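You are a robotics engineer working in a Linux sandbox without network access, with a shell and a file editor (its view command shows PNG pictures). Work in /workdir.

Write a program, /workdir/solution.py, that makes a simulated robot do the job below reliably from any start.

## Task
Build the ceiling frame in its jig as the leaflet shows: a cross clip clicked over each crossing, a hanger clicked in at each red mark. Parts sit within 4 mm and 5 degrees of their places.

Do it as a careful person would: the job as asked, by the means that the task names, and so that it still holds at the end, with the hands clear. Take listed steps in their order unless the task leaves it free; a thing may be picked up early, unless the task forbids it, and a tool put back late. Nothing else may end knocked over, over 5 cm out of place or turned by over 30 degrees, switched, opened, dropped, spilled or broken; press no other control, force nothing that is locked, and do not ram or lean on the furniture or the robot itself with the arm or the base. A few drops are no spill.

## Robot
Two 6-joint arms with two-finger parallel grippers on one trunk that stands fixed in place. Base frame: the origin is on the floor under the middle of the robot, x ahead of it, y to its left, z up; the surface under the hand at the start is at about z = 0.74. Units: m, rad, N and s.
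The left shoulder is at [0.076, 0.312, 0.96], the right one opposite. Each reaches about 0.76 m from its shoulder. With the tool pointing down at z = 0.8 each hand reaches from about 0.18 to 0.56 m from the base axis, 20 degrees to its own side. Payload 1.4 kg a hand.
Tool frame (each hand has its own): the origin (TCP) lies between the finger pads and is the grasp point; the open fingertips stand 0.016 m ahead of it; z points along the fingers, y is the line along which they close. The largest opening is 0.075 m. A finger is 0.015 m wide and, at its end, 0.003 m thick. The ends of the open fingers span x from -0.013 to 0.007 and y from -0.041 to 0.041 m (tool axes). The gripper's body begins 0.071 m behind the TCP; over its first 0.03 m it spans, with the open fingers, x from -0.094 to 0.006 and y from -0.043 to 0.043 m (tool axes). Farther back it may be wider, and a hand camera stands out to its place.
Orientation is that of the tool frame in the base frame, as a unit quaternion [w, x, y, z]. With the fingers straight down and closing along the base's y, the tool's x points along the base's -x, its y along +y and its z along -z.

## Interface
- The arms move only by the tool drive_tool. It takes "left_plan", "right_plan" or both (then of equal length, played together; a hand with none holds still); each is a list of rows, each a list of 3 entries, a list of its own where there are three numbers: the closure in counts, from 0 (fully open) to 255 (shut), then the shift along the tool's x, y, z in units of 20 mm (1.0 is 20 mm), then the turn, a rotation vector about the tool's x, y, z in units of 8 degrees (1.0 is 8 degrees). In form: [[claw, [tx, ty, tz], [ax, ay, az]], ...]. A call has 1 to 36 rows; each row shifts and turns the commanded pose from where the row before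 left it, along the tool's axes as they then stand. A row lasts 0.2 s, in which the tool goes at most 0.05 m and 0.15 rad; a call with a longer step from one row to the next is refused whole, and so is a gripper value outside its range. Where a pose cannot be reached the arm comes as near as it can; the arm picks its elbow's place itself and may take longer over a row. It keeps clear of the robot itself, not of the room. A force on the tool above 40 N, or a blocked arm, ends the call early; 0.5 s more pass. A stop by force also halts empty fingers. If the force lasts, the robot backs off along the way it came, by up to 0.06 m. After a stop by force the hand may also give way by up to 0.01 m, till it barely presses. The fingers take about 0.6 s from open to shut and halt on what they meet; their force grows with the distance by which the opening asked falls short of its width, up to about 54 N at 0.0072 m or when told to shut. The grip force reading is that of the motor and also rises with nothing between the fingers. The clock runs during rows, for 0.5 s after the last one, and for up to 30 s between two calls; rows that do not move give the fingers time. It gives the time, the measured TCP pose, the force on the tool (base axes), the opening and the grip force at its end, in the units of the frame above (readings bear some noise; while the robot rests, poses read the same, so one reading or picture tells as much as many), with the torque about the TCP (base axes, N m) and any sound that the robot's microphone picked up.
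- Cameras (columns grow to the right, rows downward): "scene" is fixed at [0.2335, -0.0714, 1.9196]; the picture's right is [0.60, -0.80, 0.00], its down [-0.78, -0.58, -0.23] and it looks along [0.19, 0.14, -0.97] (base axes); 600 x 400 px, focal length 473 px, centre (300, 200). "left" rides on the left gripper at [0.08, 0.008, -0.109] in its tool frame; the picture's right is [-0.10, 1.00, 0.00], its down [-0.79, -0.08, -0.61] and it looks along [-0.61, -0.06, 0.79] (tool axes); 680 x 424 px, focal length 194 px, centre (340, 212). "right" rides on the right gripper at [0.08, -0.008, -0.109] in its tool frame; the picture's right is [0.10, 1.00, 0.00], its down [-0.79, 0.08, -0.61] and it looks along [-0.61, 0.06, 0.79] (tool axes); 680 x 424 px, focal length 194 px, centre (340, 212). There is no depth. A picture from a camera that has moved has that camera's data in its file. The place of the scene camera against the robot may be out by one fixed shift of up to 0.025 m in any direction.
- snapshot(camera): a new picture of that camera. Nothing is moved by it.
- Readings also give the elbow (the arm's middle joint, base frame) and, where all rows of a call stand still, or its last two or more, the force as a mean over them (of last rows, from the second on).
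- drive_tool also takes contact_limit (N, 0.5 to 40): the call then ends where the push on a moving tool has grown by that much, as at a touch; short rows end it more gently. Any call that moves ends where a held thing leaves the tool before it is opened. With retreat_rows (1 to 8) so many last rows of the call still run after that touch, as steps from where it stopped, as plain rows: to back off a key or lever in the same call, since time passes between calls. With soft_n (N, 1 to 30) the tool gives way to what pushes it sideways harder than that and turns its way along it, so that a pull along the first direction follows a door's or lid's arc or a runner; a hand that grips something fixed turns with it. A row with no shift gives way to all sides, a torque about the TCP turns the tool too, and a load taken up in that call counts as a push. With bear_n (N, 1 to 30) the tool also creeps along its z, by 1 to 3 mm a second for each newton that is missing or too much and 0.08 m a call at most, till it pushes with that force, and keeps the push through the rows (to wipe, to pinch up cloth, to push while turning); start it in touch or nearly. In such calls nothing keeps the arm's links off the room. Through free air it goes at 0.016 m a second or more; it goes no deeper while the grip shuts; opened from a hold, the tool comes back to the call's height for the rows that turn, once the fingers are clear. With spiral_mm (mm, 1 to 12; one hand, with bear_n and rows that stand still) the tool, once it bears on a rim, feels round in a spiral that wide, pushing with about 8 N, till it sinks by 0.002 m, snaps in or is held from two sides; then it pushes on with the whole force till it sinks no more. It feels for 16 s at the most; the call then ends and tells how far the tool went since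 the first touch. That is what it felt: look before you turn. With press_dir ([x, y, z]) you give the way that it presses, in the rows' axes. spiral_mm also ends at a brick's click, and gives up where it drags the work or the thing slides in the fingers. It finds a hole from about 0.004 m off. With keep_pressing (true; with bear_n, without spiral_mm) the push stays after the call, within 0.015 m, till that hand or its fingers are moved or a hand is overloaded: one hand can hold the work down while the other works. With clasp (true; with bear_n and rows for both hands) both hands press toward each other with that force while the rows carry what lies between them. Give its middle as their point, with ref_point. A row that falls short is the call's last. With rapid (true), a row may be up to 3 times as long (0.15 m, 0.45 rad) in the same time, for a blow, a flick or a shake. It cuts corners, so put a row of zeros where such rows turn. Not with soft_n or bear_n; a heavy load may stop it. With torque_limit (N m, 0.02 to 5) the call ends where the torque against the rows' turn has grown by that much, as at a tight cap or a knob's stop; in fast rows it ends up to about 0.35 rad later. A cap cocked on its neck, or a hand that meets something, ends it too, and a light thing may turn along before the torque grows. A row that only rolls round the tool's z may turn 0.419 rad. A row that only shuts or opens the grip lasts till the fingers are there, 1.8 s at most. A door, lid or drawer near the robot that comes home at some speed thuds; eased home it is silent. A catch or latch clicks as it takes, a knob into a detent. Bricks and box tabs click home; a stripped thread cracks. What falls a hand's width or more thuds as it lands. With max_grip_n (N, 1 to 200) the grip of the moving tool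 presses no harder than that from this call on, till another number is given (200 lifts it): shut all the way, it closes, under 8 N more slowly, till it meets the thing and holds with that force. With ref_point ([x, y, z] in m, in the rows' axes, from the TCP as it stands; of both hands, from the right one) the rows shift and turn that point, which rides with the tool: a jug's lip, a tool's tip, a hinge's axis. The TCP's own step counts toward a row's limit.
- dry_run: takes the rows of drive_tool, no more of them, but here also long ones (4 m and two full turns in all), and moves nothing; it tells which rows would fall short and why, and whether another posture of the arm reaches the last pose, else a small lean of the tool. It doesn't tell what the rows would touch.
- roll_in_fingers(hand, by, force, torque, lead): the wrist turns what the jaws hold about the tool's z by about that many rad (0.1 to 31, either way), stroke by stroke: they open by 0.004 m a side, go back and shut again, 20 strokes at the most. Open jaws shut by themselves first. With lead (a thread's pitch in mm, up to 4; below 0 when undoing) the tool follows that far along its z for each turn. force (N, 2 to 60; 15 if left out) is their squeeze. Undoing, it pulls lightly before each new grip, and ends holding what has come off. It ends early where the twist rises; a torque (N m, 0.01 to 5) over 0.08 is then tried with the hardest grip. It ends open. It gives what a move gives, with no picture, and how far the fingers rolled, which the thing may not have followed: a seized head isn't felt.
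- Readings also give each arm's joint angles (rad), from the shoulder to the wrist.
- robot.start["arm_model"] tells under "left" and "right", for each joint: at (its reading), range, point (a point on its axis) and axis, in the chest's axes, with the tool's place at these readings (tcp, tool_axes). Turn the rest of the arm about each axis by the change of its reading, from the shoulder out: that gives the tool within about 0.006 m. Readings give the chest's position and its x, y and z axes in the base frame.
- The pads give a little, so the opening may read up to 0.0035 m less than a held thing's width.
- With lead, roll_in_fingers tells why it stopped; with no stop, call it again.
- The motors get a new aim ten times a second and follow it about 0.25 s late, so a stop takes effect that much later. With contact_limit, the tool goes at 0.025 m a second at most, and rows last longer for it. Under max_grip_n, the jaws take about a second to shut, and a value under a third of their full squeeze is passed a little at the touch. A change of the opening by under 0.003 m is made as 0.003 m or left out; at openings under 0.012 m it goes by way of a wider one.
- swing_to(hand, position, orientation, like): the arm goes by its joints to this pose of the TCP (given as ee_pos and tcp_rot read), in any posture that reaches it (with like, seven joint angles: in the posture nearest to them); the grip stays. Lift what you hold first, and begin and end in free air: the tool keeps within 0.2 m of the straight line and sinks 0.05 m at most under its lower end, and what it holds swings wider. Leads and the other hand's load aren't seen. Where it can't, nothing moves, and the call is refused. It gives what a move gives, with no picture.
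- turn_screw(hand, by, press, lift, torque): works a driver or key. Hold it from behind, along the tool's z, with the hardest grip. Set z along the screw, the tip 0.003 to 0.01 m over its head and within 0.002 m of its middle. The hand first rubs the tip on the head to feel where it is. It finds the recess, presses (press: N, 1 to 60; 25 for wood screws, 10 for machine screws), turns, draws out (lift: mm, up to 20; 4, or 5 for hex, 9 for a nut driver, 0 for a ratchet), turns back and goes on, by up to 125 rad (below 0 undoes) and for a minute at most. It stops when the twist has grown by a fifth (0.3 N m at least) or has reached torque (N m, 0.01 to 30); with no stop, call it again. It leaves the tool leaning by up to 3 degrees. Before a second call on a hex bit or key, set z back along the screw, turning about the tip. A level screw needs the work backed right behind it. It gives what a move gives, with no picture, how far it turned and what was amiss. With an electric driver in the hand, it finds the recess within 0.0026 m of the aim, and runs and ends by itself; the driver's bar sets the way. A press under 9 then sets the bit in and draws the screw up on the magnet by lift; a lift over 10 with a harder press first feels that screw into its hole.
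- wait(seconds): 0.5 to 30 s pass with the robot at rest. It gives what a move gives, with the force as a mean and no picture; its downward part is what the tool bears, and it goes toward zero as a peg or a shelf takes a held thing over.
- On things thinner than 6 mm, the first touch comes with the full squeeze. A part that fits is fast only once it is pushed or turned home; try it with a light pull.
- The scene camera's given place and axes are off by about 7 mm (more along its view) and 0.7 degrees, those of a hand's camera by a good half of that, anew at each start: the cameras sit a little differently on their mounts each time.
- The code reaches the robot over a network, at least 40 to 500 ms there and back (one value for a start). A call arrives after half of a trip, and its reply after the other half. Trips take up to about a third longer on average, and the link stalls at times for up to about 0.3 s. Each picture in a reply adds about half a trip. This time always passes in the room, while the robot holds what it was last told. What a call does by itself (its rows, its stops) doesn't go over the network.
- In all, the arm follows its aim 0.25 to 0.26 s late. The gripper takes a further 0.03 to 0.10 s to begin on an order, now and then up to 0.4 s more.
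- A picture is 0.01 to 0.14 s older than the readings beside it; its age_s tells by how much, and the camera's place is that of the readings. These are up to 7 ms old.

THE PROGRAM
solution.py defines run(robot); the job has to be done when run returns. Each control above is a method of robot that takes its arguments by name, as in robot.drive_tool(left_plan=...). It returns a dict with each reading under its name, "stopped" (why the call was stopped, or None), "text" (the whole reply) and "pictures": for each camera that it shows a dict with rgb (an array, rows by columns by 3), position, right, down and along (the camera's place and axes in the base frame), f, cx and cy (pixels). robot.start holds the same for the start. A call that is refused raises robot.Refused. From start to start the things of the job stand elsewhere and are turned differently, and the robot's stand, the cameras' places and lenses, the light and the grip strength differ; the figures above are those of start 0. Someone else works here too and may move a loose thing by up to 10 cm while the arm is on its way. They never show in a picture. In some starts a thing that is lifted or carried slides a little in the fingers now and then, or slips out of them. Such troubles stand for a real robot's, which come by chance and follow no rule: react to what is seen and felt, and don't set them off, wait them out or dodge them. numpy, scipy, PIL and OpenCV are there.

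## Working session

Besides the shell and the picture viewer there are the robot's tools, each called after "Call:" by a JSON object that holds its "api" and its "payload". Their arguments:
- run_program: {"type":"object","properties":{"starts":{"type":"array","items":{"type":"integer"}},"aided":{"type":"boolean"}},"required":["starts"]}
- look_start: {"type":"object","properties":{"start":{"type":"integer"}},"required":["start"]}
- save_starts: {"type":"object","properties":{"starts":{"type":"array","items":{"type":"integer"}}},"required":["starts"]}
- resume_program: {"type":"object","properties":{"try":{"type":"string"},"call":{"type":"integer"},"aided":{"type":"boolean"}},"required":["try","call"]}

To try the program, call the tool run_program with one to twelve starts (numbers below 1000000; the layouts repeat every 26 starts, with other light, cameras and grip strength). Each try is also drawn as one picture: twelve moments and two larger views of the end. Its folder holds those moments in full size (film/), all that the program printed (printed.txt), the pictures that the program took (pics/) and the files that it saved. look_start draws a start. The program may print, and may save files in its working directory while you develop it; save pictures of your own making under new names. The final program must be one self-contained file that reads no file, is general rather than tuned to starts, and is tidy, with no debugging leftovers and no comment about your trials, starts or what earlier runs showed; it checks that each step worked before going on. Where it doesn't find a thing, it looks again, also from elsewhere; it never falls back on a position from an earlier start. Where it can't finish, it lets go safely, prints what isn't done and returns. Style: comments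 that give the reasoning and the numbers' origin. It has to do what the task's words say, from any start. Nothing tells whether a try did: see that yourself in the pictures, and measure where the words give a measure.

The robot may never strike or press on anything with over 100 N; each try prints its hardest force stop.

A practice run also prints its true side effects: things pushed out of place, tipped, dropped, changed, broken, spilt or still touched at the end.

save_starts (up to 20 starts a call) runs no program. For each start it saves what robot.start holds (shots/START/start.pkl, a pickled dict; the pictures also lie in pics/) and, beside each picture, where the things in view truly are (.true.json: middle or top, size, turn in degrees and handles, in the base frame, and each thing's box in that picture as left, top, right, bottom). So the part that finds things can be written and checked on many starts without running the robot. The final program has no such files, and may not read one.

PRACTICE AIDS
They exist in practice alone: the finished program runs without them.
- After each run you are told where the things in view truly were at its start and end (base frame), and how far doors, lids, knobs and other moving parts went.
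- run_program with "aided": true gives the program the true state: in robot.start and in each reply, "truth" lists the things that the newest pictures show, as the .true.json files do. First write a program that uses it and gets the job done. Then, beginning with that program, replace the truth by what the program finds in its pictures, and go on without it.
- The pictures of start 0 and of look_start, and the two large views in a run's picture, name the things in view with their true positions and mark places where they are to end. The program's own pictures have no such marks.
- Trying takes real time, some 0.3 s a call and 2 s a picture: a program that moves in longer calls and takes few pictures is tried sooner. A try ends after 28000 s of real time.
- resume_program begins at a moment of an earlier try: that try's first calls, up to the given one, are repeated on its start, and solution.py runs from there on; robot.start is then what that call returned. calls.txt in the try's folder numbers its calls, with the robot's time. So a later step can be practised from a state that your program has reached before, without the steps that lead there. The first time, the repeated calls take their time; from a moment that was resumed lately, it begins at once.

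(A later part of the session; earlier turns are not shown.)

```bash
cd /workdir && wc -l src/*.py && cat build.py && cat src/a_geometry.py src/b_models.py
```

```text
   98 src/a_geometry.py
  158 src/b_models.py
  247 src/c_vision.py
  259 src/d_arm.py
   88 src/e_room.py
  146 src/f_search.py
  321 src/g_plan.py
  564 src/h_job.py
 1881 total
import sys,glob,re
mode=sys.argv[1] if len(sys.argv)>1 else 'lib'
src=''.join(open(f).read() for f in sorted(glob.glob('/workdir/src/*.py')))
open('/workdir/dev/sol.py','w').write(src)
if mode=='final':
    out=[l for l in src.split('\n') if '#DEV' not in l]
    open('/workdir/solution.py','w').write('\n'.join(out))
elif mode!='lib':
    open('/workdir/solution.py','w').write(src+'\n'+open('/workdir/dev/hooks.py').read()+'\n'+(open(mode).read() if mode!='dev' else ''))
import math

import cv2
import numpy as np
from scipy.spatial import ConvexHull, cKDTree
from scipy.spatial.distance import cdist
from scipy.spatial.transform import Rotation

MM = 1e-3
DEG = math.pi / 180
TABLE = 0.74                      # height of the table top
UP = np.array([0.0, 0.0, 1.0])
RNG = np.random.default_rng(0)
log = print  #DEV


# ---------------------------------------------------------------------------------------------
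# Poses: 4 x 4 matrices. Every helper also takes stacks of them.
# ---------------------------------------------------------------------------------------------

def rot(vec):
    return Rotation.from_rotvec(vec).as_matrix()


def rotvec(R):
    return Rotation.from_matrix(R).as_rotvec()


def about(axis, angle):
    """Rotation by angle about the x (0), y (1) or z (2) axis."""
    angle = np.asarray(angle, float)
    i, j = (axis + 1) % 3, (axis + 2) % 3
    R = np.zeros(angle.shape + (3, 3))
    R[..., axis, axis] = 1
    R[..., i, i] = R[..., j, j] = np.cos(angle)
    R[..., j, i] = np.sin(angle)
    R[..., i, j] = -np.sin(angle)
    return R


def pose(p=(0, 0, 0), R=np.eye(3)):
    p = np.asarray(p, float)
    T = np.zeros(np.broadcast_shapes(p.shape[:-1], R.shape[:-2]) + (4, 4))
    T[..., :3, :3], T[..., :3, 3], T[..., 3, 3] = R, p, 1
    return T


def inv(T):
    Rt = np.swapaxes(T[..., :3, :3], -1, -2)
    return pose(-(Rt @ T[..., :3, 3:])[..., 0], Rt)


def carry(T, P):
    """Points P (n x 3), given in the frame T, in the frame that T is given in."""
    return P @ np.swapaxes(T[..., :3, :3], -1, -2) + T[..., None, :3, 3]


def nudge(T, d):
    """T shifted by d[:3] and turned by d[3:] about its own origin, both in world axes."""
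    d = np.asarray(d, float)
    return pose(T[..., :3, 3] + d[..., :3], rot(d[..., 3:]) @ T[..., :3, :3])


def gap(A, B):
    """The nudge that takes B to A."""
    turn = rotvec(A[..., :3, :3] @ np.swapaxes(B[..., :3, :3], -1, -2))
    return np.concatenate([A[..., :3, 3] - B[..., :3, 3], turn], -1)


def raised(T, height):
    return pose(height * UP) @ T


def norm(v):
    return np.linalg.norm(v, axis=-1)


def skew(v):
    return np.cross(np.eye(3), v)


def spread(shift_mm, turn_deg, axes=np.eye(3)):
    """Covariance of a pose's error (a nudge), from standard deviations along the given axes."""
    L = np.zeros((6, 6))
    L[:3, :3], L[3:, 3:] = axes * np.multiply(shift_mm, MM), axes * np.multiply(turn_deg, DEG)
    return L @ L.T


def levered(covariance, lever):
    """The same error, as it shows at a point that lies lever away."""
    A = np.eye(6)
    A[:3, 3:] = -skew(lever)
    return A @ covariance @ A.T


def tool_axes(yaw, pitch=0.0):
    """Fingers down, leaning by pitch (degrees) towards the compass direction yaw."""
    return about(2, np.multiply(yaw, DEG)) @ about(1, math.pi - np.multiply(pitch, DEG))


# ---------------------------------------------------------------------------------------------
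# Shapes of the things, in mm, as measured in close hand-camera pictures.
# ---------------------------------------------------------------------------------------------

def mirrored(items):
    """Boxes or segments (two corners each), completed by their mirror images in x and y."""
    out = {}
    for a, b in items:
        for m in ((1, 1, 1), (-1, 1, 1), (1, -1, 1), (-1, -1, 1)):
            ends = np.array([a, b], float) * m
            out.setdefault(tuple(np.sort(ends, 0).ravel()), ends * MM)
    return np.array(list(out.values()))


def box_edges(lo, hi):
    edges = []
    for a in range(3):
        for i in (lo, hi):
            for j in (lo, hi):
                ends = np.array([lo, hi], float)
                ends[:, (a + 1) % 3], ends[:, (a + 2) % 3] = i[(a + 1) % 3], j[(a + 2) % 3]
                edges.append(ends)
    return edges


def sample(segments, step):
    """Points along segments, and the direction of the segment at each."""
    points, directions = [], []
    for a, b in segments:
        n = max(1, round(norm(b - a) / step))
        points.append(a + np.outer((np.arange(n) + 0.5) / n, b - a))
        directions.append(np.tile((b - a) / norm(b - a), (n, 1)))
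    return np.concatenate(points), np.concatenate(directions)


class Shape:
    """A body made of boxes, symmetric in x and y, with what pictures show of it.

    edges maps a weight to the segments that count so much in a match; without it, the boxes'
    own edges are taken. paint is a colour and the spots that have it."""

    def __init__(self, name, boxes, step, edges=None, paint=(None, ())):
        self.name, self.colour = name, paint[0]
        self.spots = mirrored((p, p) for p in paint[1]).reshape(-1, 2, 3)[:, 0]
        self.boxes = np.sort(mirrored(boxes), 1)
        self.lo, self.hi = self.boxes[:, 0].min(0), self.boxes[:, 1].max(0)
        self.middle = (self.lo + self.hi) / 2
        if edges is None:
            P, D = sample([e for box in self.boxes for e in box_edges(*box)], step * MM)
            # At a real edge one or three of the four quarters around it are solid.
            u, v = np.roll(D, 1, 1) * 0.2 * MM, np.roll(D, 2, 1) * 0.2 * MM
            solid = sum(self.distance(P + i * u + j * v) == 0 for i in (-1, 1) for j in (-1, 1))
            groups = {1: (P[solid % 2 == 1], D[solid % 2 == 1])}
        else:
            groups = {weight: sample(mirrored(segments), step * MM) for weight, segments in edges.items()}
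        self.points, self.directions = map(np.concatenate, zip(*groups.values()))
        self.weights = np.concatenate([np.full(len(P), weight) for weight, (P, D) in groups.items()])

    def distance(self, P):
        """Distance of points from the body, 0 inside it."""
        least = np.inf
        for lo, hi in self.boxes:
            out = P - np.clip(P, lo, hi)
            least = np.minimum(least, np.einsum("...i,...i", out, out))
        return np.sqrt(least)

    def hides(self, eye, P):
        """Whether the body is in the line of sight from eye to each point."""
        ray = P - eye
        ray[np.abs(ray) < 1e-9] = 1e-9
        a = (self.boxes[:, 0] + 0.05 * MM - eye) / ray[:, None]
        b = (self.boxes[:, 1] - 0.05 * MM - eye) / ray[:, None]
        enter, leave = np.minimum(a, b).max(2), np.maximum(a, b).min(2)
        return ((enter < leave) & (leave > 0) & (enter < 1 - 0.3 * MM / norm(ray)[:, None])).any(1)


# Colours: a layer of Picture.colour, the value at which it is surely not that colour, and that
# at which it surely is. In green excess, gold measures 0.25, wood 0.1, the table 0 and red -0.7.
GOLD, RED, GREY = (2, 0.1, 0.18), (2, -0.12, -0.24), (1, 0.6, 0.35)


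def channel(name, half, mark=None):
    """C profile, 47 x 18, along x, open side up. The origin is under the middle of its floor.
    Few edges run across it, and only they tell its place lengthwise, so they count more."""
    boxes = [((-half, -23.5, 0), (half, 23.5, 1)), ((-half, 22.5, 0), (half, 23.5, 18)),
             ((-half, 18.3, 17), (half, 23.5, 18))]
    edges = {1: [((-half, y, z), (half, y, z)) for y, z in ((23.5, 18), (18.3, 18), (23.5, 0), (8, 1.3))],
             2: [((half, 23.5, 0), (half, 23.5, 18))],
             5: [((half, -23.5, 1), (half, 23.5, 1)), ((half, 18.3, 18), (half, 23.5, 18))]}
    if mark is None:
        return Shape(name, boxes, 3, edges, (GREY, [(x, y, 1) for x in range(10, half, 25) for y in (0, 14)]))
    # The tabs on the floor beside each red mark, and the ends of the marks on the lips.
    edges[2] += [((mark + x, -5, z), (mark + x, 5, z)) for x, z in ((-22.5, 6), (-16.5, 1), (16.5, 1), (22.5, 6))]
    edges[15] = [((mark + x, 18.3, 18), (mark + x, 23.5, 18)) for x in (-15.3, 15.3)]
    return Shape(name, boxes, 3, edges, (RED, [(mark + x, 21, 18) for x in (-10, 0, 10)]))


PLATE = 11.6                      # top of the jig's plate
PITCH, GAUGE, MARK = 125, 60, 62.5  # short slots at y = 0, +-125; long at x = +-60; red marks at +-62.5
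RAIL_BOXES = [
    ((121.1, -164.5, PLATE), (136.7, 164.5, 21.3)),
    ((GAUGE - 36.9, 170.9, PLATE), (GAUGE + 36.9, 186.4, 39.7)),
    *[((100.4, y + s * 25.2, PLATE), (121.1, y + s * 37.6, 21.3)) for y in (0, PITCH) for s in (-1, 1)],
    *[((GAUGE + s * 24.5, 155.9, PLATE), (GAUGE + s * 36.9, 170.9, 39.7)) for s in (-1, 1)]]
JIG = Shape("jig", [((-139.8, -189.2, 0), (139.8, 189.2, PLATE)), *RAIL_BOXES], 5)
RAILS = Shape("the jig without the middle of its plate",
              [((125, -189.2, 0), (139.8, 189.2, PLATE)), ((-139.8, 175, 0), (139.8, 189.2, PLATE)), *RAIL_BOXES], 50)
SHORT = channel("short channel", 120)
LONG = channel("long channel", 170, MARK)
# A U of sheet metal with a rib on top. The bends are round, so the top looks a little small.
CLIP = Shape("clip", [((-25, -17.6, 27.7), (25, 17.6, 28.6)), ((24.6, -17.9, 0), (24.8, 17.9, 27.7)),
                      ((-15.5, -3.6, 28.6), (15.5, 3.6, 29.6))], 2,
             {1: [((-25, 17.6, 28.6), (25, 17.6, 28.6)), ((25, -17.6, 28.6), (25, 17.6, 28.6)),
                  ((24.7, 18, 0), (24.7, 18, 27)), ((24.7, -18, 0), (24.7, 18, 0))],
              0.3: [((-15.5, 3.6, 29), (15.5, 3.6, 29)), ((15.5, -3.6, 29), (15.5, 3.6, 29))]},
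             (GOLD, [*[(x, y, 28) for x in (6, 18) for y in (0, 11)], *[(24.7, 9, z) for z in (8, 20)]]))
HANGER = Shape("hanger", [((-16, -18, 0), (16, 18, 21)), ((-7, -6, 21), (7, 6, 105))], 2.5,
               paint=(GREY, [(9, 10, 10), *[(0, 0, z) for z in range(35, 100, 15)]]))
# The leaflet's board, with z out of its face and x up along it. It leans back by 30 degrees.
LEAFLET = Shape("leaflet", [((-150, -210, -60), (150, 210, 0))], 6,
                {1: [((-150, 210, 0), (150, 210, 0)), ((150, -210, 0), (150, 210, 0))]})
LEAFLET_ON_FOOT = pose(R=about(1, -60 * DEG)) @ pose((0.15, 0, 0))
# The beam that carries the arms and their two posts, with the 25 mm that the robot itself keeps
# from them. The origin lies between the shoulders.
TRUNK = Shape("trunk", [((-100, -520, -190), (100, 520, -85)), ((-65, 235, -105), (65, 365, 40))], 100)
PARKED_ARM = Shape("parked arm", [((-130, -160, -200), (130, 160, 200))], 100)

# A finger, in the tool frame; y counts outward from its pad. Its front face lies at x = 6.5.
FINGER_OUTER = np.array([(6.5, -0.1, 15), (6.5, 2.7, 6), (6.5, 4.3, -4), (6.5, 6.7, -16),
                         (6.5, 14.4, -34), (6.5, 21, -50)])
FINGER_BACK = np.array([(-2, 0, 15), (-13, 0, 6), (-24, 0, -10), (-37, 0, -30)])
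FINGER_END = np.array([(6.5, 0.5, 10.8), (6.5, 2.5, 10.8)])
# The same as two convex pieces, a millimetre too large, for what a finger hides.
FINGER_PLANES = [ConvexHull(np.array(corners) * MM).equations for corners in (
    [(7.5, 0, 13), (7.5, 3.5, 13), (-3, 0, 17), (-3, 3, 17), (-15, 0, 6), (-30, 0, -16),
     (7.5, 0, -16), (7.5, 8, -16)],
    [(7.5, 0, -16), (7.5, 8, -16), (-30, 0, -16), (7.5, 0, -65), (7.5, 28, -65), (-70, 0, -65)])]
# The outline of the gripper's body as the hand's camera sees it.
BODY_HALF = np.array([(6, 66, -63), (6, 60, -75), (6, 40, -86), (6, 33, -130)]) * MM
BODY_OUTLINE = np.r_[BODY_HALF, BODY_HALF[::-1] * (1, -1, 1)]


def on_fingers(points_mm, opening):
    """Points given for one finger, placed on both."""
    P = np.asarray(points_mm) * MM + (0, opening / 2, 0)
    return np.concatenate([P, P * (1, -1, 1)])


class Fingers:
    """The outline of both fingers as the hand's camera sees it."""
    name, colour = "fingers", None

    def __init__(self, opening):
        pairs = [*zip(FINGER_OUTER, FINGER_OUTER[1:]), *zip(FINGER_BACK, FINGER_BACK[1:]), *[FINGER_END] * 3]
        self.points, self.directions = sample(on_fingers(pairs, opening), 2 * MM)
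        self.weights = np.ones(len(self.points))
```

```bash
cd /workdir && cat src/c_vision.py
```

```text
# ---------------------------------------------------------------------------------------------
# Vision: a known shape is laid over the edges in a picture.
# ---------------------------------------------------------------------------------------------

class Picture:
    """A hand camera's picture, with the best known pose of the camera and the tool."""
    BINS = 12                     # edge directions that are told apart
    GRADES = 1500                 # colours are kept as small integers, to save memory

    def __init__(self, shot, tool, mount, opening, doubt=None):
        rgb, self.f = shot["rgb"], shot["f"]
        self.rgb = rgb  #DEV
        self.centre = np.array([shot["cx"], shot["cy"]]) - 0.5
        self.size = np.array(rgb.shape[1::-1])
        self.tool, self.mount, self.opening, self.tool_doubt = tool, mount, opening, doubt
        self.sighted = False      # whether the jig has confirmed that pose
        # Logarithms make an edge equally strong in light and in shade.
        g = np.log(rgb.astype(np.float32) + 20)
        colour = cv2.GaussianBlur(np.dstack([
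            g.mean(2), 2 * (g[..., 0] - g[..., 2]), 2 * g[..., 1] - g[..., 0] - g[..., 2]]), (0, 0), 0.7)
        self.colour = np.rint(colour * self.GRADES).astype(np.int16)
        self.edge_distance = self.measure_edges(colour)
        self.glare = cv2.erode(cv2.medianBlur(rgb.min(2), 3), np.ones((3, 3))) > 240
        outline = carry(inv(mount), BODY_OUTLINE)
        outline = np.rint(self.centre + self.f * outline[:, :2] / outline[:, 2:]).astype(np.int32)
        self.body = cv2.fillPoly(np.zeros(rgb.shape[:2], np.uint8), [outline], 1) > 0

    @property
    def camera(self):
        return self.tool @ self.mount

    def doubt(self, T):
        """How uncertain this view of a thing at T is."""
        return levered(self.tool_doubt, T[:3, 3] - self.tool[:3, 3])

    def measure_edges(self, colour):
        """For each direction, every pixel's distance (in quarters) from the nearest edge that runs that way."""
        gx, gy = (cv2.Sobel(colour, cv2.CV_32F, i, 1 - i, scale=1 / 8) for i in (1, 0))
        xx, yy, xy = (gx * gx).sum(2), (gy * gy).sum(2), (gx * gy).sum(2)
        angle = 0.5 * np.arctan2(2 * xy, xx - yy)
        strength = np.sqrt((xx + yy + np.hypot(xx - yy, 2 * xy)) / 2)
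        # Most pixels lie on plain surfaces, so a low percentile tells the camera's grain.
        faint = max(0.025, 3 * float(np.percentile(strength, 30)))
        dx, dy = ((1000 * strength * f(angle)).astype(np.int16) for f in (np.cos, np.sin))
        edge = cv2.Canny(dx, dy, 1000 * faint, 1500 * faint, L2gradient=True) > 0
        maps = []
        for k in range(self.BINS):
            fits = edge & (np.abs(np.sin(angle - k * math.pi / self.BINS)) < math.sin(15 * DEG))
            distance = cv2.distanceTransform((~fits).astype(np.uint8), cv2.DIST_L2, 3)
            maps.append((4 * np.minimum(distance, 63.75)).astype(np.uint8))
        return np.array(maps)

    def project(self, P):
        """Pixels of world points, and whether they are in the frame and beside the gripper's body."""
        Q = carry(inv(self.camera), P)
        uv = self.centre + self.f * Q[..., :2] / np.maximum(Q[..., 2:], 1e-3)
        inside = (Q[..., 2] > 0.02) & (uv > 4).all(-1) & (uv < self.size - 5).all(-1)
        return uv, inside & ~self.lookup(self.body, uv)

    def lookup(self, mask, uv):
        u, v = np.moveaxis(np.clip(np.rint(uv), 0, self.size - 1).astype(int), -1, 0)
        return mask[v, u]

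    def behind_fingers(self, P):
        eye, P = self.mount[:3, 3], carry(inv(self.tool), P)
        hidden = np.zeros(len(P), bool)
        for side in (1, -1):
            flip, pad = np.array([1, side, 1]), np.array([0, self.opening / 2, 0])
            start, ray = eye * flip - pad, (P - eye) * flip
            for planes in FINGER_PLANES:
                rate = ray @ planes[:, :3].T + 1e-12
                t = -(planes[:, :3] @ start + planes[:, 3]) / rate
                enter = np.where(rate < 0, t, 0).max(1)
                hidden |= enter < np.minimum(np.where(rate > 0, t, 1).min(1), 1)
        return hidden

    def shows(self, P, bodies):
        """Which world points are in view; bodies are (shape, pose) pairs that may hide them."""
        seen = self.project(P)[1]
        seen[seen] = ~self.behind_fingers(P[seen])
        for shape, T in bodies:
            back = inv(T)
            seen[seen] = ~shape.hides((back @ self.camera)[:3, 3], carry(back, P[seen]))
        return seen

    def rate(self, P, D, poses, tolerance):
        """Quick match (0 to 1) of edge points P with directions D, for a whole stack of poses."""
        out, worth = [], (1 / (1 + (np.arange(256) / (4 * tolerance)) ** 2) ** 2).astype(np.float32)
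        for chunk in np.array_split((inv(self.camera) @ poses).astype(np.float32), 1 + len(poses) // 2000):
            x, y, z = np.moveaxis(chunk[:, :3, :3] @ P.T.astype(np.float32) + chunk[:, :3, 3:], 1, 0)
            a, b, c = np.moveaxis(chunk[:, :3, :3] @ D.T.astype(np.float32), 1, 0)
            z = np.maximum(z, 1e-3)
            u, v = (np.rint(self.f * w / z + o).astype(np.int32) for w, o in zip((x, y), self.centre))
            k = np.rint(np.arctan2(x * c - a * z, b * z - y * c) * (self.BINS / math.pi)).astype(np.int32)
            inside = (u >= 0) & (v >= 0) & (u < self.size[0]) & (v < self.size[1])
            d = self.edge_distance[k % self.BINS, v * inside, u * inside]
            out.append(np.where(inside, worth[d], 0.2).mean(1))
        return np.concatenate(out)

    def offsets(self, P, D, window):
        """For world edge points: how many pixels beside each the picture has an edge, how far that
        can be trusted, how well it matches, and how the offset changes as the point moves."""
        R = self.camera[:3, :3]
        Q, D = carry(inv(self.camera), P), D @ R
        ray = Q[:, :2] / Q[:, 2:]
        along = D[:, :2] - ray * D[:, 2:]
        along /= norm(along)[:, None] + 1e-12
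        normal = along[:, ::-1] * (-1, 1)
        slope = np.c_[normal, -(normal * ray).sum(1)] * (self.f / Q[:, 2:]) @ R.T
        reach = max(3, round(2.5 * window))
        steps = np.arange(-reach - 1, reach + 1.1, 0.5)
        line = (self.centre + self.f * ray)[:, None] + steps[:, None] * normal[:, None]
        colour = sum(cv2.remap(self.colour, (line + o * along[:, None]).astype(np.float32), None,
                               cv2.INTER_LINEAR, borderMode=cv2.BORDER_REPLICATE) for o in (-1.2, 0, 1.2))
        g = norm(np.subtract(colour[:, 2:], colour[:, :-2], dtype=np.float32)) / (3 * self.GRADES)
        before, here, after = g[:, :-2], g[:, 1:-1], g[:, 2:]
        peak = (here >= before) & (here > after)
        place = steps[2:-2] + peak * 0.25 * (before - after) / np.minimum(before - 2 * here + after, -1e-9)
        weight = peak * here ** 2 / (here ** 2 + 0.04 ** 2) * np.exp(-0.5 * (place / window) ** 2)
        total = weight.sum(1)
        # Where bare metal shines white, no edge can show: it gets the benefit of the doubt.
        quality = np.maximum(weight.max(1), 0.6 * self.lookup(self.glare, self.centre + self.f * ray))
        return (weight * place).sum(1) / (total + 1e-9), total / (total + 0.15), quality, slope


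class Match:
    """A fitted pose. score: how well edges and colour match (0 to 1); seen: share of the edges
    that are in view; extent: how much outline that is; odd: distance from the expected pose in
    standard deviations."""

    def __init__(self, T, score=0.0, seen=0.0, extent=0.0, odd=0.0, covariance=None):
        self.pose, self.score, self.seen, self.extent = T, score, seen, extent
        self.odd, self.covariance = odd, covariance


def visible_edges(pic, shape, T, others):
    """Points, directions and weights of the edges in view, and each point's share of its spot in
    the picture: a face seen edge-on lays all its edges on one line, and that counts only once."""
    if isinstance(shape, Fingers):
        return shape.points, shape.directions, shape.weights, shape.weights
    P = carry(T, shape.points)
    seen = pic.shows(P, [(shape, T), *others])
    uv = pic.project(P[seen])[0]
    crowd = cKDTree(uv).query_ball_point(uv, 2, return_length=True)
    return shape.points[seen], shape.directions[seen], shape.weights[seen], 1 / crowd


def colour_factor(pic, shape, T, others):
    """1 if most of the shape's spots have its colour, down to 0.55 if none has."""
    P = carry(T, shape.spots) if shape.colour else np.zeros((0, 3))
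    uv = pic.project(P[pic.shows(P, others)])[0]
    if len(uv) < 3:
        return 1.0
    layer, no, yes = shape.colour
    has = np.clip((pic.lookup(pic.colour, uv)[:, layer] / pic.GRADES - no) / (yes - no), 0, 1)
    return 0.55 + 0.45 * min(1, np.maximum(has, 0.5 * pic.lookup(pic.glare, uv)).mean() / 0.6)


def refine(pic, shape, T, expected, doubt, others, windows=(2.5, 1.5, 1.0)):
    """Gauss-Newton fit of a pose to the edges near it; doubt is the spread() about expected."""
    prior = np.linalg.inv(doubt)
    for window in windows:
        P, D, weight, share = visible_edges(pic, shape, T, others)
        if len(P) < 20:
            return Match(T)
        for _ in range(3):
            arm = P @ T[:3, :3].T
            offset, trust, quality, slope = pic.offsets(arm + T[:3, 3], D @ T[:3, :3].T, window)
            trust *= np.sqrt(weight * share)
            J = np.c_[slope, np.cross(arm, slope)]
            H = J.T @ (J * trust[:, None]) + prior
            T = nudge(T, np.linalg.solve(H, J.T @ (trust * offset) + prior @ gap(expected, T)))
    off = gap(T, expected)
    score = np.average(quality, weights=weight * share) * colour_factor(pic, shape, T, others)
    return Match(T, score, len(P) / len(shape.points), weight @ share, math.sqrt(off @ prior @ off), np.linalg.inv(H))


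def best_of(matches, penalties):
    """Chance scores about 0.4. What a match has beyond that counts by the outline that it rests on."""
    most = max(m.extent for m in matches) + 1e-9
    return matches[np.argmax([(m.score - 0.4) * math.sqrt(m.extent / most) - p for m, p in zip(matches, penalties)])]


def draw(weights, count):
    """Indices, in random order, each about as often as its weight says."""
    marks = (np.arange(count) + RNG.random()) / count * weights.sum()
    return RNG.permutation(np.searchsorted(np.cumsum(weights), marks))


def locate(pic, shape, expected, doubt, others=(), tries=1500, keep=4):
    """Finds a shape near its expected pose. Thin parts have many parallel edges, and a fit locks
    on the wrong one as readily as on the right one, so it starts from the best of many guesses."""
    P, D, weight, share = visible_edges(pic, shape, expected, others)
    if len(P) < 20:
        return Match(expected)
    some = draw(weight * share, min(150, len(P)))
    scale = np.linalg.cholesky(doubt).T
    guesses = RNG.normal(size=(tries, 6)) * 1.3
    for tolerance, scatter in ((5, 0.4), (3, 0.15), (2, 0)):
        rating = pic.rate(P[some], D[some], nudge(expected, guesses @ scale), tolerance)
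        guesses = guesses[np.argsort(0.002 * norm(guesses) ** 2 - rating)]
        if scatter:
            guesses = np.repeat(guesses[:tries // 25], 15, 0)
            guesses += RNG.normal(size=guesses.shape) * scatter
    starts, outlines = [expected], [pic.project(carry(expected, P[some]))[0]]
    for T in nudge(expected, guesses[:200] @ scale):
        outline = pic.project(carry(T, P[some]))[0]
        if len(starts) <= keep and norm(np.array(outlines) - outline).mean(1).min() > 2:
            starts.append(T)
            outlines.append(outline)
    matches = [refine(pic, shape, T, expected, doubt, others) for T in starts]
    return best_of(matches, [0.002 * m.odd ** 2 for m in matches])


def distinct(poses, rating, count, apart, turned):
    """The best-rated poses that differ from each other by a distance or by an angle."""
    chosen = []
    for T in poses[np.argsort(-rating)[:60 * count]]:
        if all(norm(T[:3, 3] - S[:3, 3]) > apart or np.trace(T[:3, :3].T @ S[:3, :3]) < 1 + 2 * math.cos(turned)
               for S in chosen):
            chosen.append(T)
            if len(chosen) == count:
                break
    return chosen


def grid(xs, ys, yaws, z=TABLE):
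    x, y, yaw = (a.ravel() for a in np.meshgrid(xs, ys, yaws))
    return pose(np.c_[x, y, np.full_like(x, z)], about(2, yaw))


def find_jig(pic):
    """The jig, seen by an arm whose readings may still be out by 10 mm and 6 degrees."""
    places = grid(np.arange(0.26, 0.58, 0.008), np.arange(-0.2, 0.28, 0.008), np.arange(-18, 19, 3) * DEG)
    tops = np.nonzero(JIG.points[:, 2] > 20 * MM)[0]
    some = RNG.permutation(tops)[:120]
    rating = pic.rate(JIG.points[some], JIG.directions[some], places, 5)
    matches = []
    for T in distinct(places, rating, 8, 0.02, 5 * DEG):
        # The error of tilt turns the jig about the point of the table that the camera looks at.
        for _ in range(2):
            match = locate(pic, JIG, T, spread(6, 2), keep=2)
            T = match.pose
        matches.append(match)
    return max(matches, key=lambda m: m.score * min(1, m.seen / 0.3))
```

```bash
cd /workdir && cat src/d_arm.py
```

```text
# ---------------------------------------------------------------------------------------------
# An arm. Lengths and limits are those of robot.start["arm_model"]. The joints are counted as
# azimuth, shoulder, elbow, wrist pitch, wrist yaw (0 when straight) and roll.
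# ---------------------------------------------------------------------------------------------

UPPER, FORE, FORE_OFFSET, WRIST = 0.264, 0.245, 0.06, 0.0739
TCP_FROM_WRIST = np.array([0.044, 0, 0.1664])
LOWEST = np.array([-2.2, -1.0, 0.3, -1.536, -1.536, -2.06])   # below 0.3 the elbow is straight
HIGHEST = np.array([2.2, 2.06, 3.05, 1.536, 1.536, 2.06])
# Room kept to the limits: for the readings' error, and at the elbow for control near full reach.
RESERVE = np.array([0, 0.1, 0.3, 0.12, 0.12, 0.12])
# Each joint is a spring towards its aim (N m / rad, from the force read while pressing on a top).
STIFFNESS = np.array([80, 80, 80, 10, 10, 10])
# Friction holds a joint 3 to 10 mrad behind its aim. A run-up, always from the same side and from
# above, makes that lag the same each time: the hand then lands within about 0.6 mm.
RUN_UP = np.outer([1, 1, 0.66, 0.33, 0], [-14, -30, -25, 25, -16, -16]) * 1e-3


def chain(q):
    """Tool pose, and a point and the axis of each joint, from the foot of the shoulder."""
    q = np.moveaxis(np.asarray(q, float), -1, 0)
    base = about(2, q[0])
    upper, fore, link = (base @ about(1, a) for a in np.cumsum(q[1:4], 0))
    shoulder = base[..., 0] * 0.02
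    elbow = shoulder + upper[..., 2] * UPPER
    bend = elbow + fore[..., 2] * FORE - fore[..., 0] * FORE_OFFSET
    wrist = bend + link[..., 2] * WRIST
    R = link @ about(0, q[4]) @ about(2, q[5])
    points = np.stack([0 * shoulder, shoulder, elbow, bend, wrist, wrist], -2)
    axes = np.stack([base[..., 2], *[base[..., 1]] * 3, link[..., 0], R[..., 2]], -2)
    return pose(wrist + R @ TCP_FROM_WRIST, R), points, axes


def unchain(T):
    """Joint angles (elbow up) for tool poses. Out of reach, the elbow comes out straight."""
    R = T[..., :3, :3]
    wrist = T[..., :3, 3] - R @ TCP_FROM_WRIST
    azimuth = np.arctan2(wrist[..., 1], wrist[..., 0])
    A = about(2, -azimuth) @ R
    lean = np.arctan2(A[..., 0, 2], A[..., 2, 2]) % (2 * math.pi)
    yaw = -np.arcsin(np.clip(A[..., 1, 2], -1, 1))
    roll = np.arctan2(A[..., 1, 0], A[..., 1, 1])
    r = norm(wrist[..., :2]) - 0.02 - WRIST * np.sin(lean)
    z = wrist[..., 2] - WRIST * np.cos(lean)
    fore = math.hypot(FORE, FORE_OFFSET)
    fold = np.arccos(np.clip((r * r + z * z - UPPER ** 2 - fore ** 2) / (2 * UPPER * fore), -1, 1))
    shoulder = np.arctan2(r, z) - np.arctan2(fore * np.sin(fold), UPPER + fore * np.cos(fold))
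    elbow = fold + math.atan2(FORE_OFFSET, FORE)
    return np.stack([azimuth, shoulder, elbow, lean - shoulder - elbow, yaw, roll], -1)


def within_limits(q, reserve=1.0):
    return ((q > LOWEST + reserve * RESERVE) & (q < HIGHEST - reserve * RESERVE)).all(-1)


def finely(corners):
    """A path through these joint angles, in steps of 0.03 rad at most."""
    legs = [np.linspace(a, b, 2 + int(np.abs(b - a).max() / 0.03))[1:] for a, b in zip(corners, corners[1:])]
    return np.concatenate([corners[:1], *legs])


class Trouble(Exception):
    """A step did not go as planned."""


class Arm:
    """Moves one hand and knows where it truly is.

    The readings are out by some degrees. Every sight of the jig tells the true pose of the hand,
    and a model of the errors is fitted to these: a shift of the arm's foot, an offset and a sag
    at each joint, and an offset of the tool."""
    PRIOR = np.r_[np.array([30, 20, 2]) * MM, np.array([3.5, 2.5, 2.5, 2.5, 2.5, 2.5]) * DEG,
                  np.array([0.01, 3, 3, 5, 5, 5]) * DEG, np.full(3, 1 * MM), np.full(3, 0.3 * DEG)]
    FLOOR = spread(0.8, 0.2)      # what the model does not explain

    def __init__(self, link, hand):
        self.link, self.hand = link, hand
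        self.side = 1 if hand == "left" else -1
        self.foot = np.array([0.06, 0.3 * self.side, 0.96])
        # The camera's place on the hand as the task gives it, until the fingers tell it better.
        axes = np.array([[-0.0974 * self.side, -0.7873, -0.6089], [0.9952, -0.077 * self.side, -0.0597 * self.side],
                         [0, -0.6118, 0.791]])
        self.mount = pose((0.08, 0.008 * self.side, -0.1095), rot(rotvec(axes)))
        self.errors, self.errors_doubt = np.zeros(len(self.PRIOR)), np.diag(self.PRIOR ** 2)
        self.sightings = []
        self.trim = np.eye(4)         # what the latest sight of the jig adds to the model, hereabouts
        self.claw = 0
        self.aim = self.read_joints   # the readings that the joints are expected to come to

    # -- readings --

    def reading(self, name):
        return self.link.state[f"{self.hand}_{name}"]

    @property
    def opening(self):
        return self.reading("opening")

    @property
    def read_joints(self):
        w, x, y, z = self.reading("tcp_rot")
        return unchain(pose(self.reading("ee_pos") - self.foot, Rotation.from_quat([x, y, z, w]).as_matrix()))

    @property
    def joints(self):
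        return self.read_joints + self.bend(self.read_joints, self.errors)

    @property
    def tool(self):
        return self.forward(self.joints)

    # -- the model --

    @staticmethod
    def bend(q, errors):
        """True minus read joint angles. The sag goes with the lever that the hand's weight has."""
        T, points, axes = chain(q)
        weight = T[..., None, :3, 3] + (T[..., :3, :3] @ (-0.03, 0, -0.11))[..., None, :]
        return errors[3:9] + errors[9:15] * (np.cross(weight - points, -UP) * axes).sum(-1)

    @property
    def true_foot(self):
        return self.foot + self.errors[:3]

    def model(self, q, errors):
        return pose(self.foot + errors[:3]) @ chain(q)[0] @ nudge(np.eye(4), errors[15:])

    def forward(self, q):
        return self.trim @ self.model(q, self.errors)

    def backward(self, T):
        return unchain(pose(-self.true_foot) @ inv(self.trim) @ T @ inv(nudge(np.eye(4), self.errors[15:])))

    def predict(self, read):
        """True tool poses for joint readings, and how they change with the model's numbers."""
        T, *moved = (self.model(read + self.bend(read, e), e)
                     for e in [self.errors, *(self.errors + 1e-5 * np.eye(len(self.errors)))])
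        return T, np.stack([gap(M, T) for M in moved], -1) / 1e-5

    def doubt(self, read):
        J = self.predict(read)[1]
        return J @ self.errors_doubt @ J.T + self.FLOOR

    def learn(self, true_tool, covariance):
        """Takes in a sighting of the present pose; it replaces an earlier one from much the same."""
        here = self.read_joints
        self.sightings = [s for s in self.sightings if np.abs(s[0] - here).max() > 0.12]
        self.sightings.append((here, true_tool, np.linalg.inv(np.linalg.cholesky(covariance + self.FLOOR))))
        read, seen, whiten = map(np.array, zip(*self.sightings))
        for turn in range(4):
            T, J = self.predict(read)
            miss, J = (whiten @ gap(seen, T)[..., None])[..., 0], whiten @ J
            trust = 1 / np.sqrt(1 + (norm(miss) / 6) ** 2) if turn else np.ones(len(miss))
            miss, J = (miss * trust[:, None]).ravel(), np.concatenate(J * trust[:, None, None])
            self.errors_doubt = np.linalg.inv(J.T @ J + np.diag(self.PRIOR ** -2))
            self.errors = self.errors + self.errors_doubt @ (J.T @ miss - self.errors / self.PRIOR ** 2)
        self.trim = true_tool @ inv(self.predict(here)[0])

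    # -- moving --

    def play(self, aims):
        """Aims the joints at these readings, one in each row. Where the robot can't follow, it
        goes on from the pose that it reached, and so must the aim."""
        for k in range(0, len(aims), 36):
            T = chain(np.array([self.aim, *aims[k:k + 36]]))[0]
            rows = [[self.claw, (S[:3, 3] / 0.02).tolist(), (rotvec(S[:3, :3]) / (8 * DEG)).tolist()]
                    for S in inv(T[:-1]) @ T[1:]]
            stopped = self.link.drive({f"{self.hand}_plan": rows})
            if stopped or "out of reach" in self.link.state["text"]:
                self.aim = self.read_joints
                if stopped or len(aims) > k + 36 or norm(gap(chain(self.aim)[0], T[-1])[:3]) > 0.03:
                    raise Trouble(stopped or "the arm can't go there")
            else:
                self.aim = aims[k:k + 36][-1]

    def as_read(self, q):
        return q - self.bend(q - self.bend(q, self.errors), self.errors)

    def paced(self, aims, stride):
        """Rows along a path of aims, within the limits of a row."""
        aims = finely(np.array([self.aim, *np.clip(aims, LOWEST + 0.03, HIGHEST - 0.03)]))
        T = chain(aims)[0]
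        steps = gap(T[1:], T[:-1])
        effort = np.maximum(norm(steps[:, :3]) / stride, norm(steps[:, 3:]) / 0.14)
        clock = np.r_[0, np.cumsum(np.maximum(effort, np.abs(np.diff(aims, axis=0)).max(1) / 0.2) + 1e-9)]
        marks = np.linspace(0, clock[-1], math.ceil(clock[-1]) + 1)
        if len(marks) > 3:        # half-length rows at both ends soften the start and the stop
            marks = np.sort(np.r_[marks, marks[1] / 2, marks[-1] - marks[1] / 2])
        return np.stack([np.interp(marks[1:], clock, joint) for joint in aims.T], -1)

    def follow(self, path, stride=0.04, run_up=False):
        """Goes along a path of true joint angles. What the hand is still off after a run-up comes
        from its weight, and is made up for from there on."""
        aims = self.paced(self.as_read(path), stride)
        self.play(np.r_[aims, aims[-1] + RUN_UP] if run_up else aims)
        if run_up:
            self.aim = self.read_joints

    def line(self, goal, stride=0.02, run_up=False):
        """Goes straight to a true tool pose."""
        start = self.forward(self.aim + self.bend(self.aim, self.errors))
        self.follow(self.backward(nudge(start, np.outer(np.linspace(0, 1, 9)[1:], gap(goal, start)))), stride, run_up)

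    def settle(self, goal, tolerance=1 * MM, tries=2):
        """Height counts half: it is the least repeatable, and the least important."""
        for _ in range(tries):
            self.line(goal, run_up=True)
            miss = gap(goal, self.tool)
            if norm(miss[:3] * (1, 1, 0.5)) < tolerance and norm(miss[3:]) * 0.12 < tolerance:
                break
        if norm(miss[:3]) > 8 * MM:
            raise Trouble("the hand does not get to its place")

    def arrive(self, goal):
        """Goes straight to a pose from a settled one. Gives how far it stays short along the fingers."""
        for aim in range(2):
            start = self.forward(self.aim + self.bend(self.aim, self.errors))
            short = (inv(self.tool) @ goal)[2, 3]
            if not aim or 1.5 * MM < short < 6 * MM:
                self.line(start @ pose(short * UP) if aim else goal, 0.01)
        return (inv(self.tool) @ goal)[2, 3]

    def bearing(self, tools, spot, force):
        """Aims that make the hand, held at these poses, push with a force at a spot (tool frame).

        Aiming the hand beyond what it touches would tilt it and drag it outward by a centimetre.
        Instead each joint's spring is wound up by just the torque that this force puts on it."""
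        read = self.as_read(self.backward(tools))
        T, points, axes = chain(read)
        torque = (np.cross(carry(T, spot[None]) - points, np.asarray(force)[..., None, :]) * axes).sum(-1)
        return read + torque / STIFFNESS

    def set_opening(self, width):
        self.claw = int(np.clip(round(255 * (1 - width / 0.075)), 0, 255))
        self.play([self.aim])

    def look(self):
        return Picture(self.link.snapshot(self.hand), self.tool, self.mount, self.opening, self.doubt(self.read_joints))


class Link:
    """The robot's calls, with the latest readings and the sounds heard."""

    def __init__(self, robot):
        self.robot, self.state = robot, robot.start
        self.snapped = False

    def drive(self, arguments):
        try:
            self.state = self.robot.drive_tool(**arguments)
        except self.robot.Refused as refusal:
            return str(refusal)
        self.snapped |= "snap" in self.state["text"]
        return self.state["stopped"]

    def snapshot(self, camera):
        return self.robot.snapshot(camera=camera)["pictures"][camera]
```

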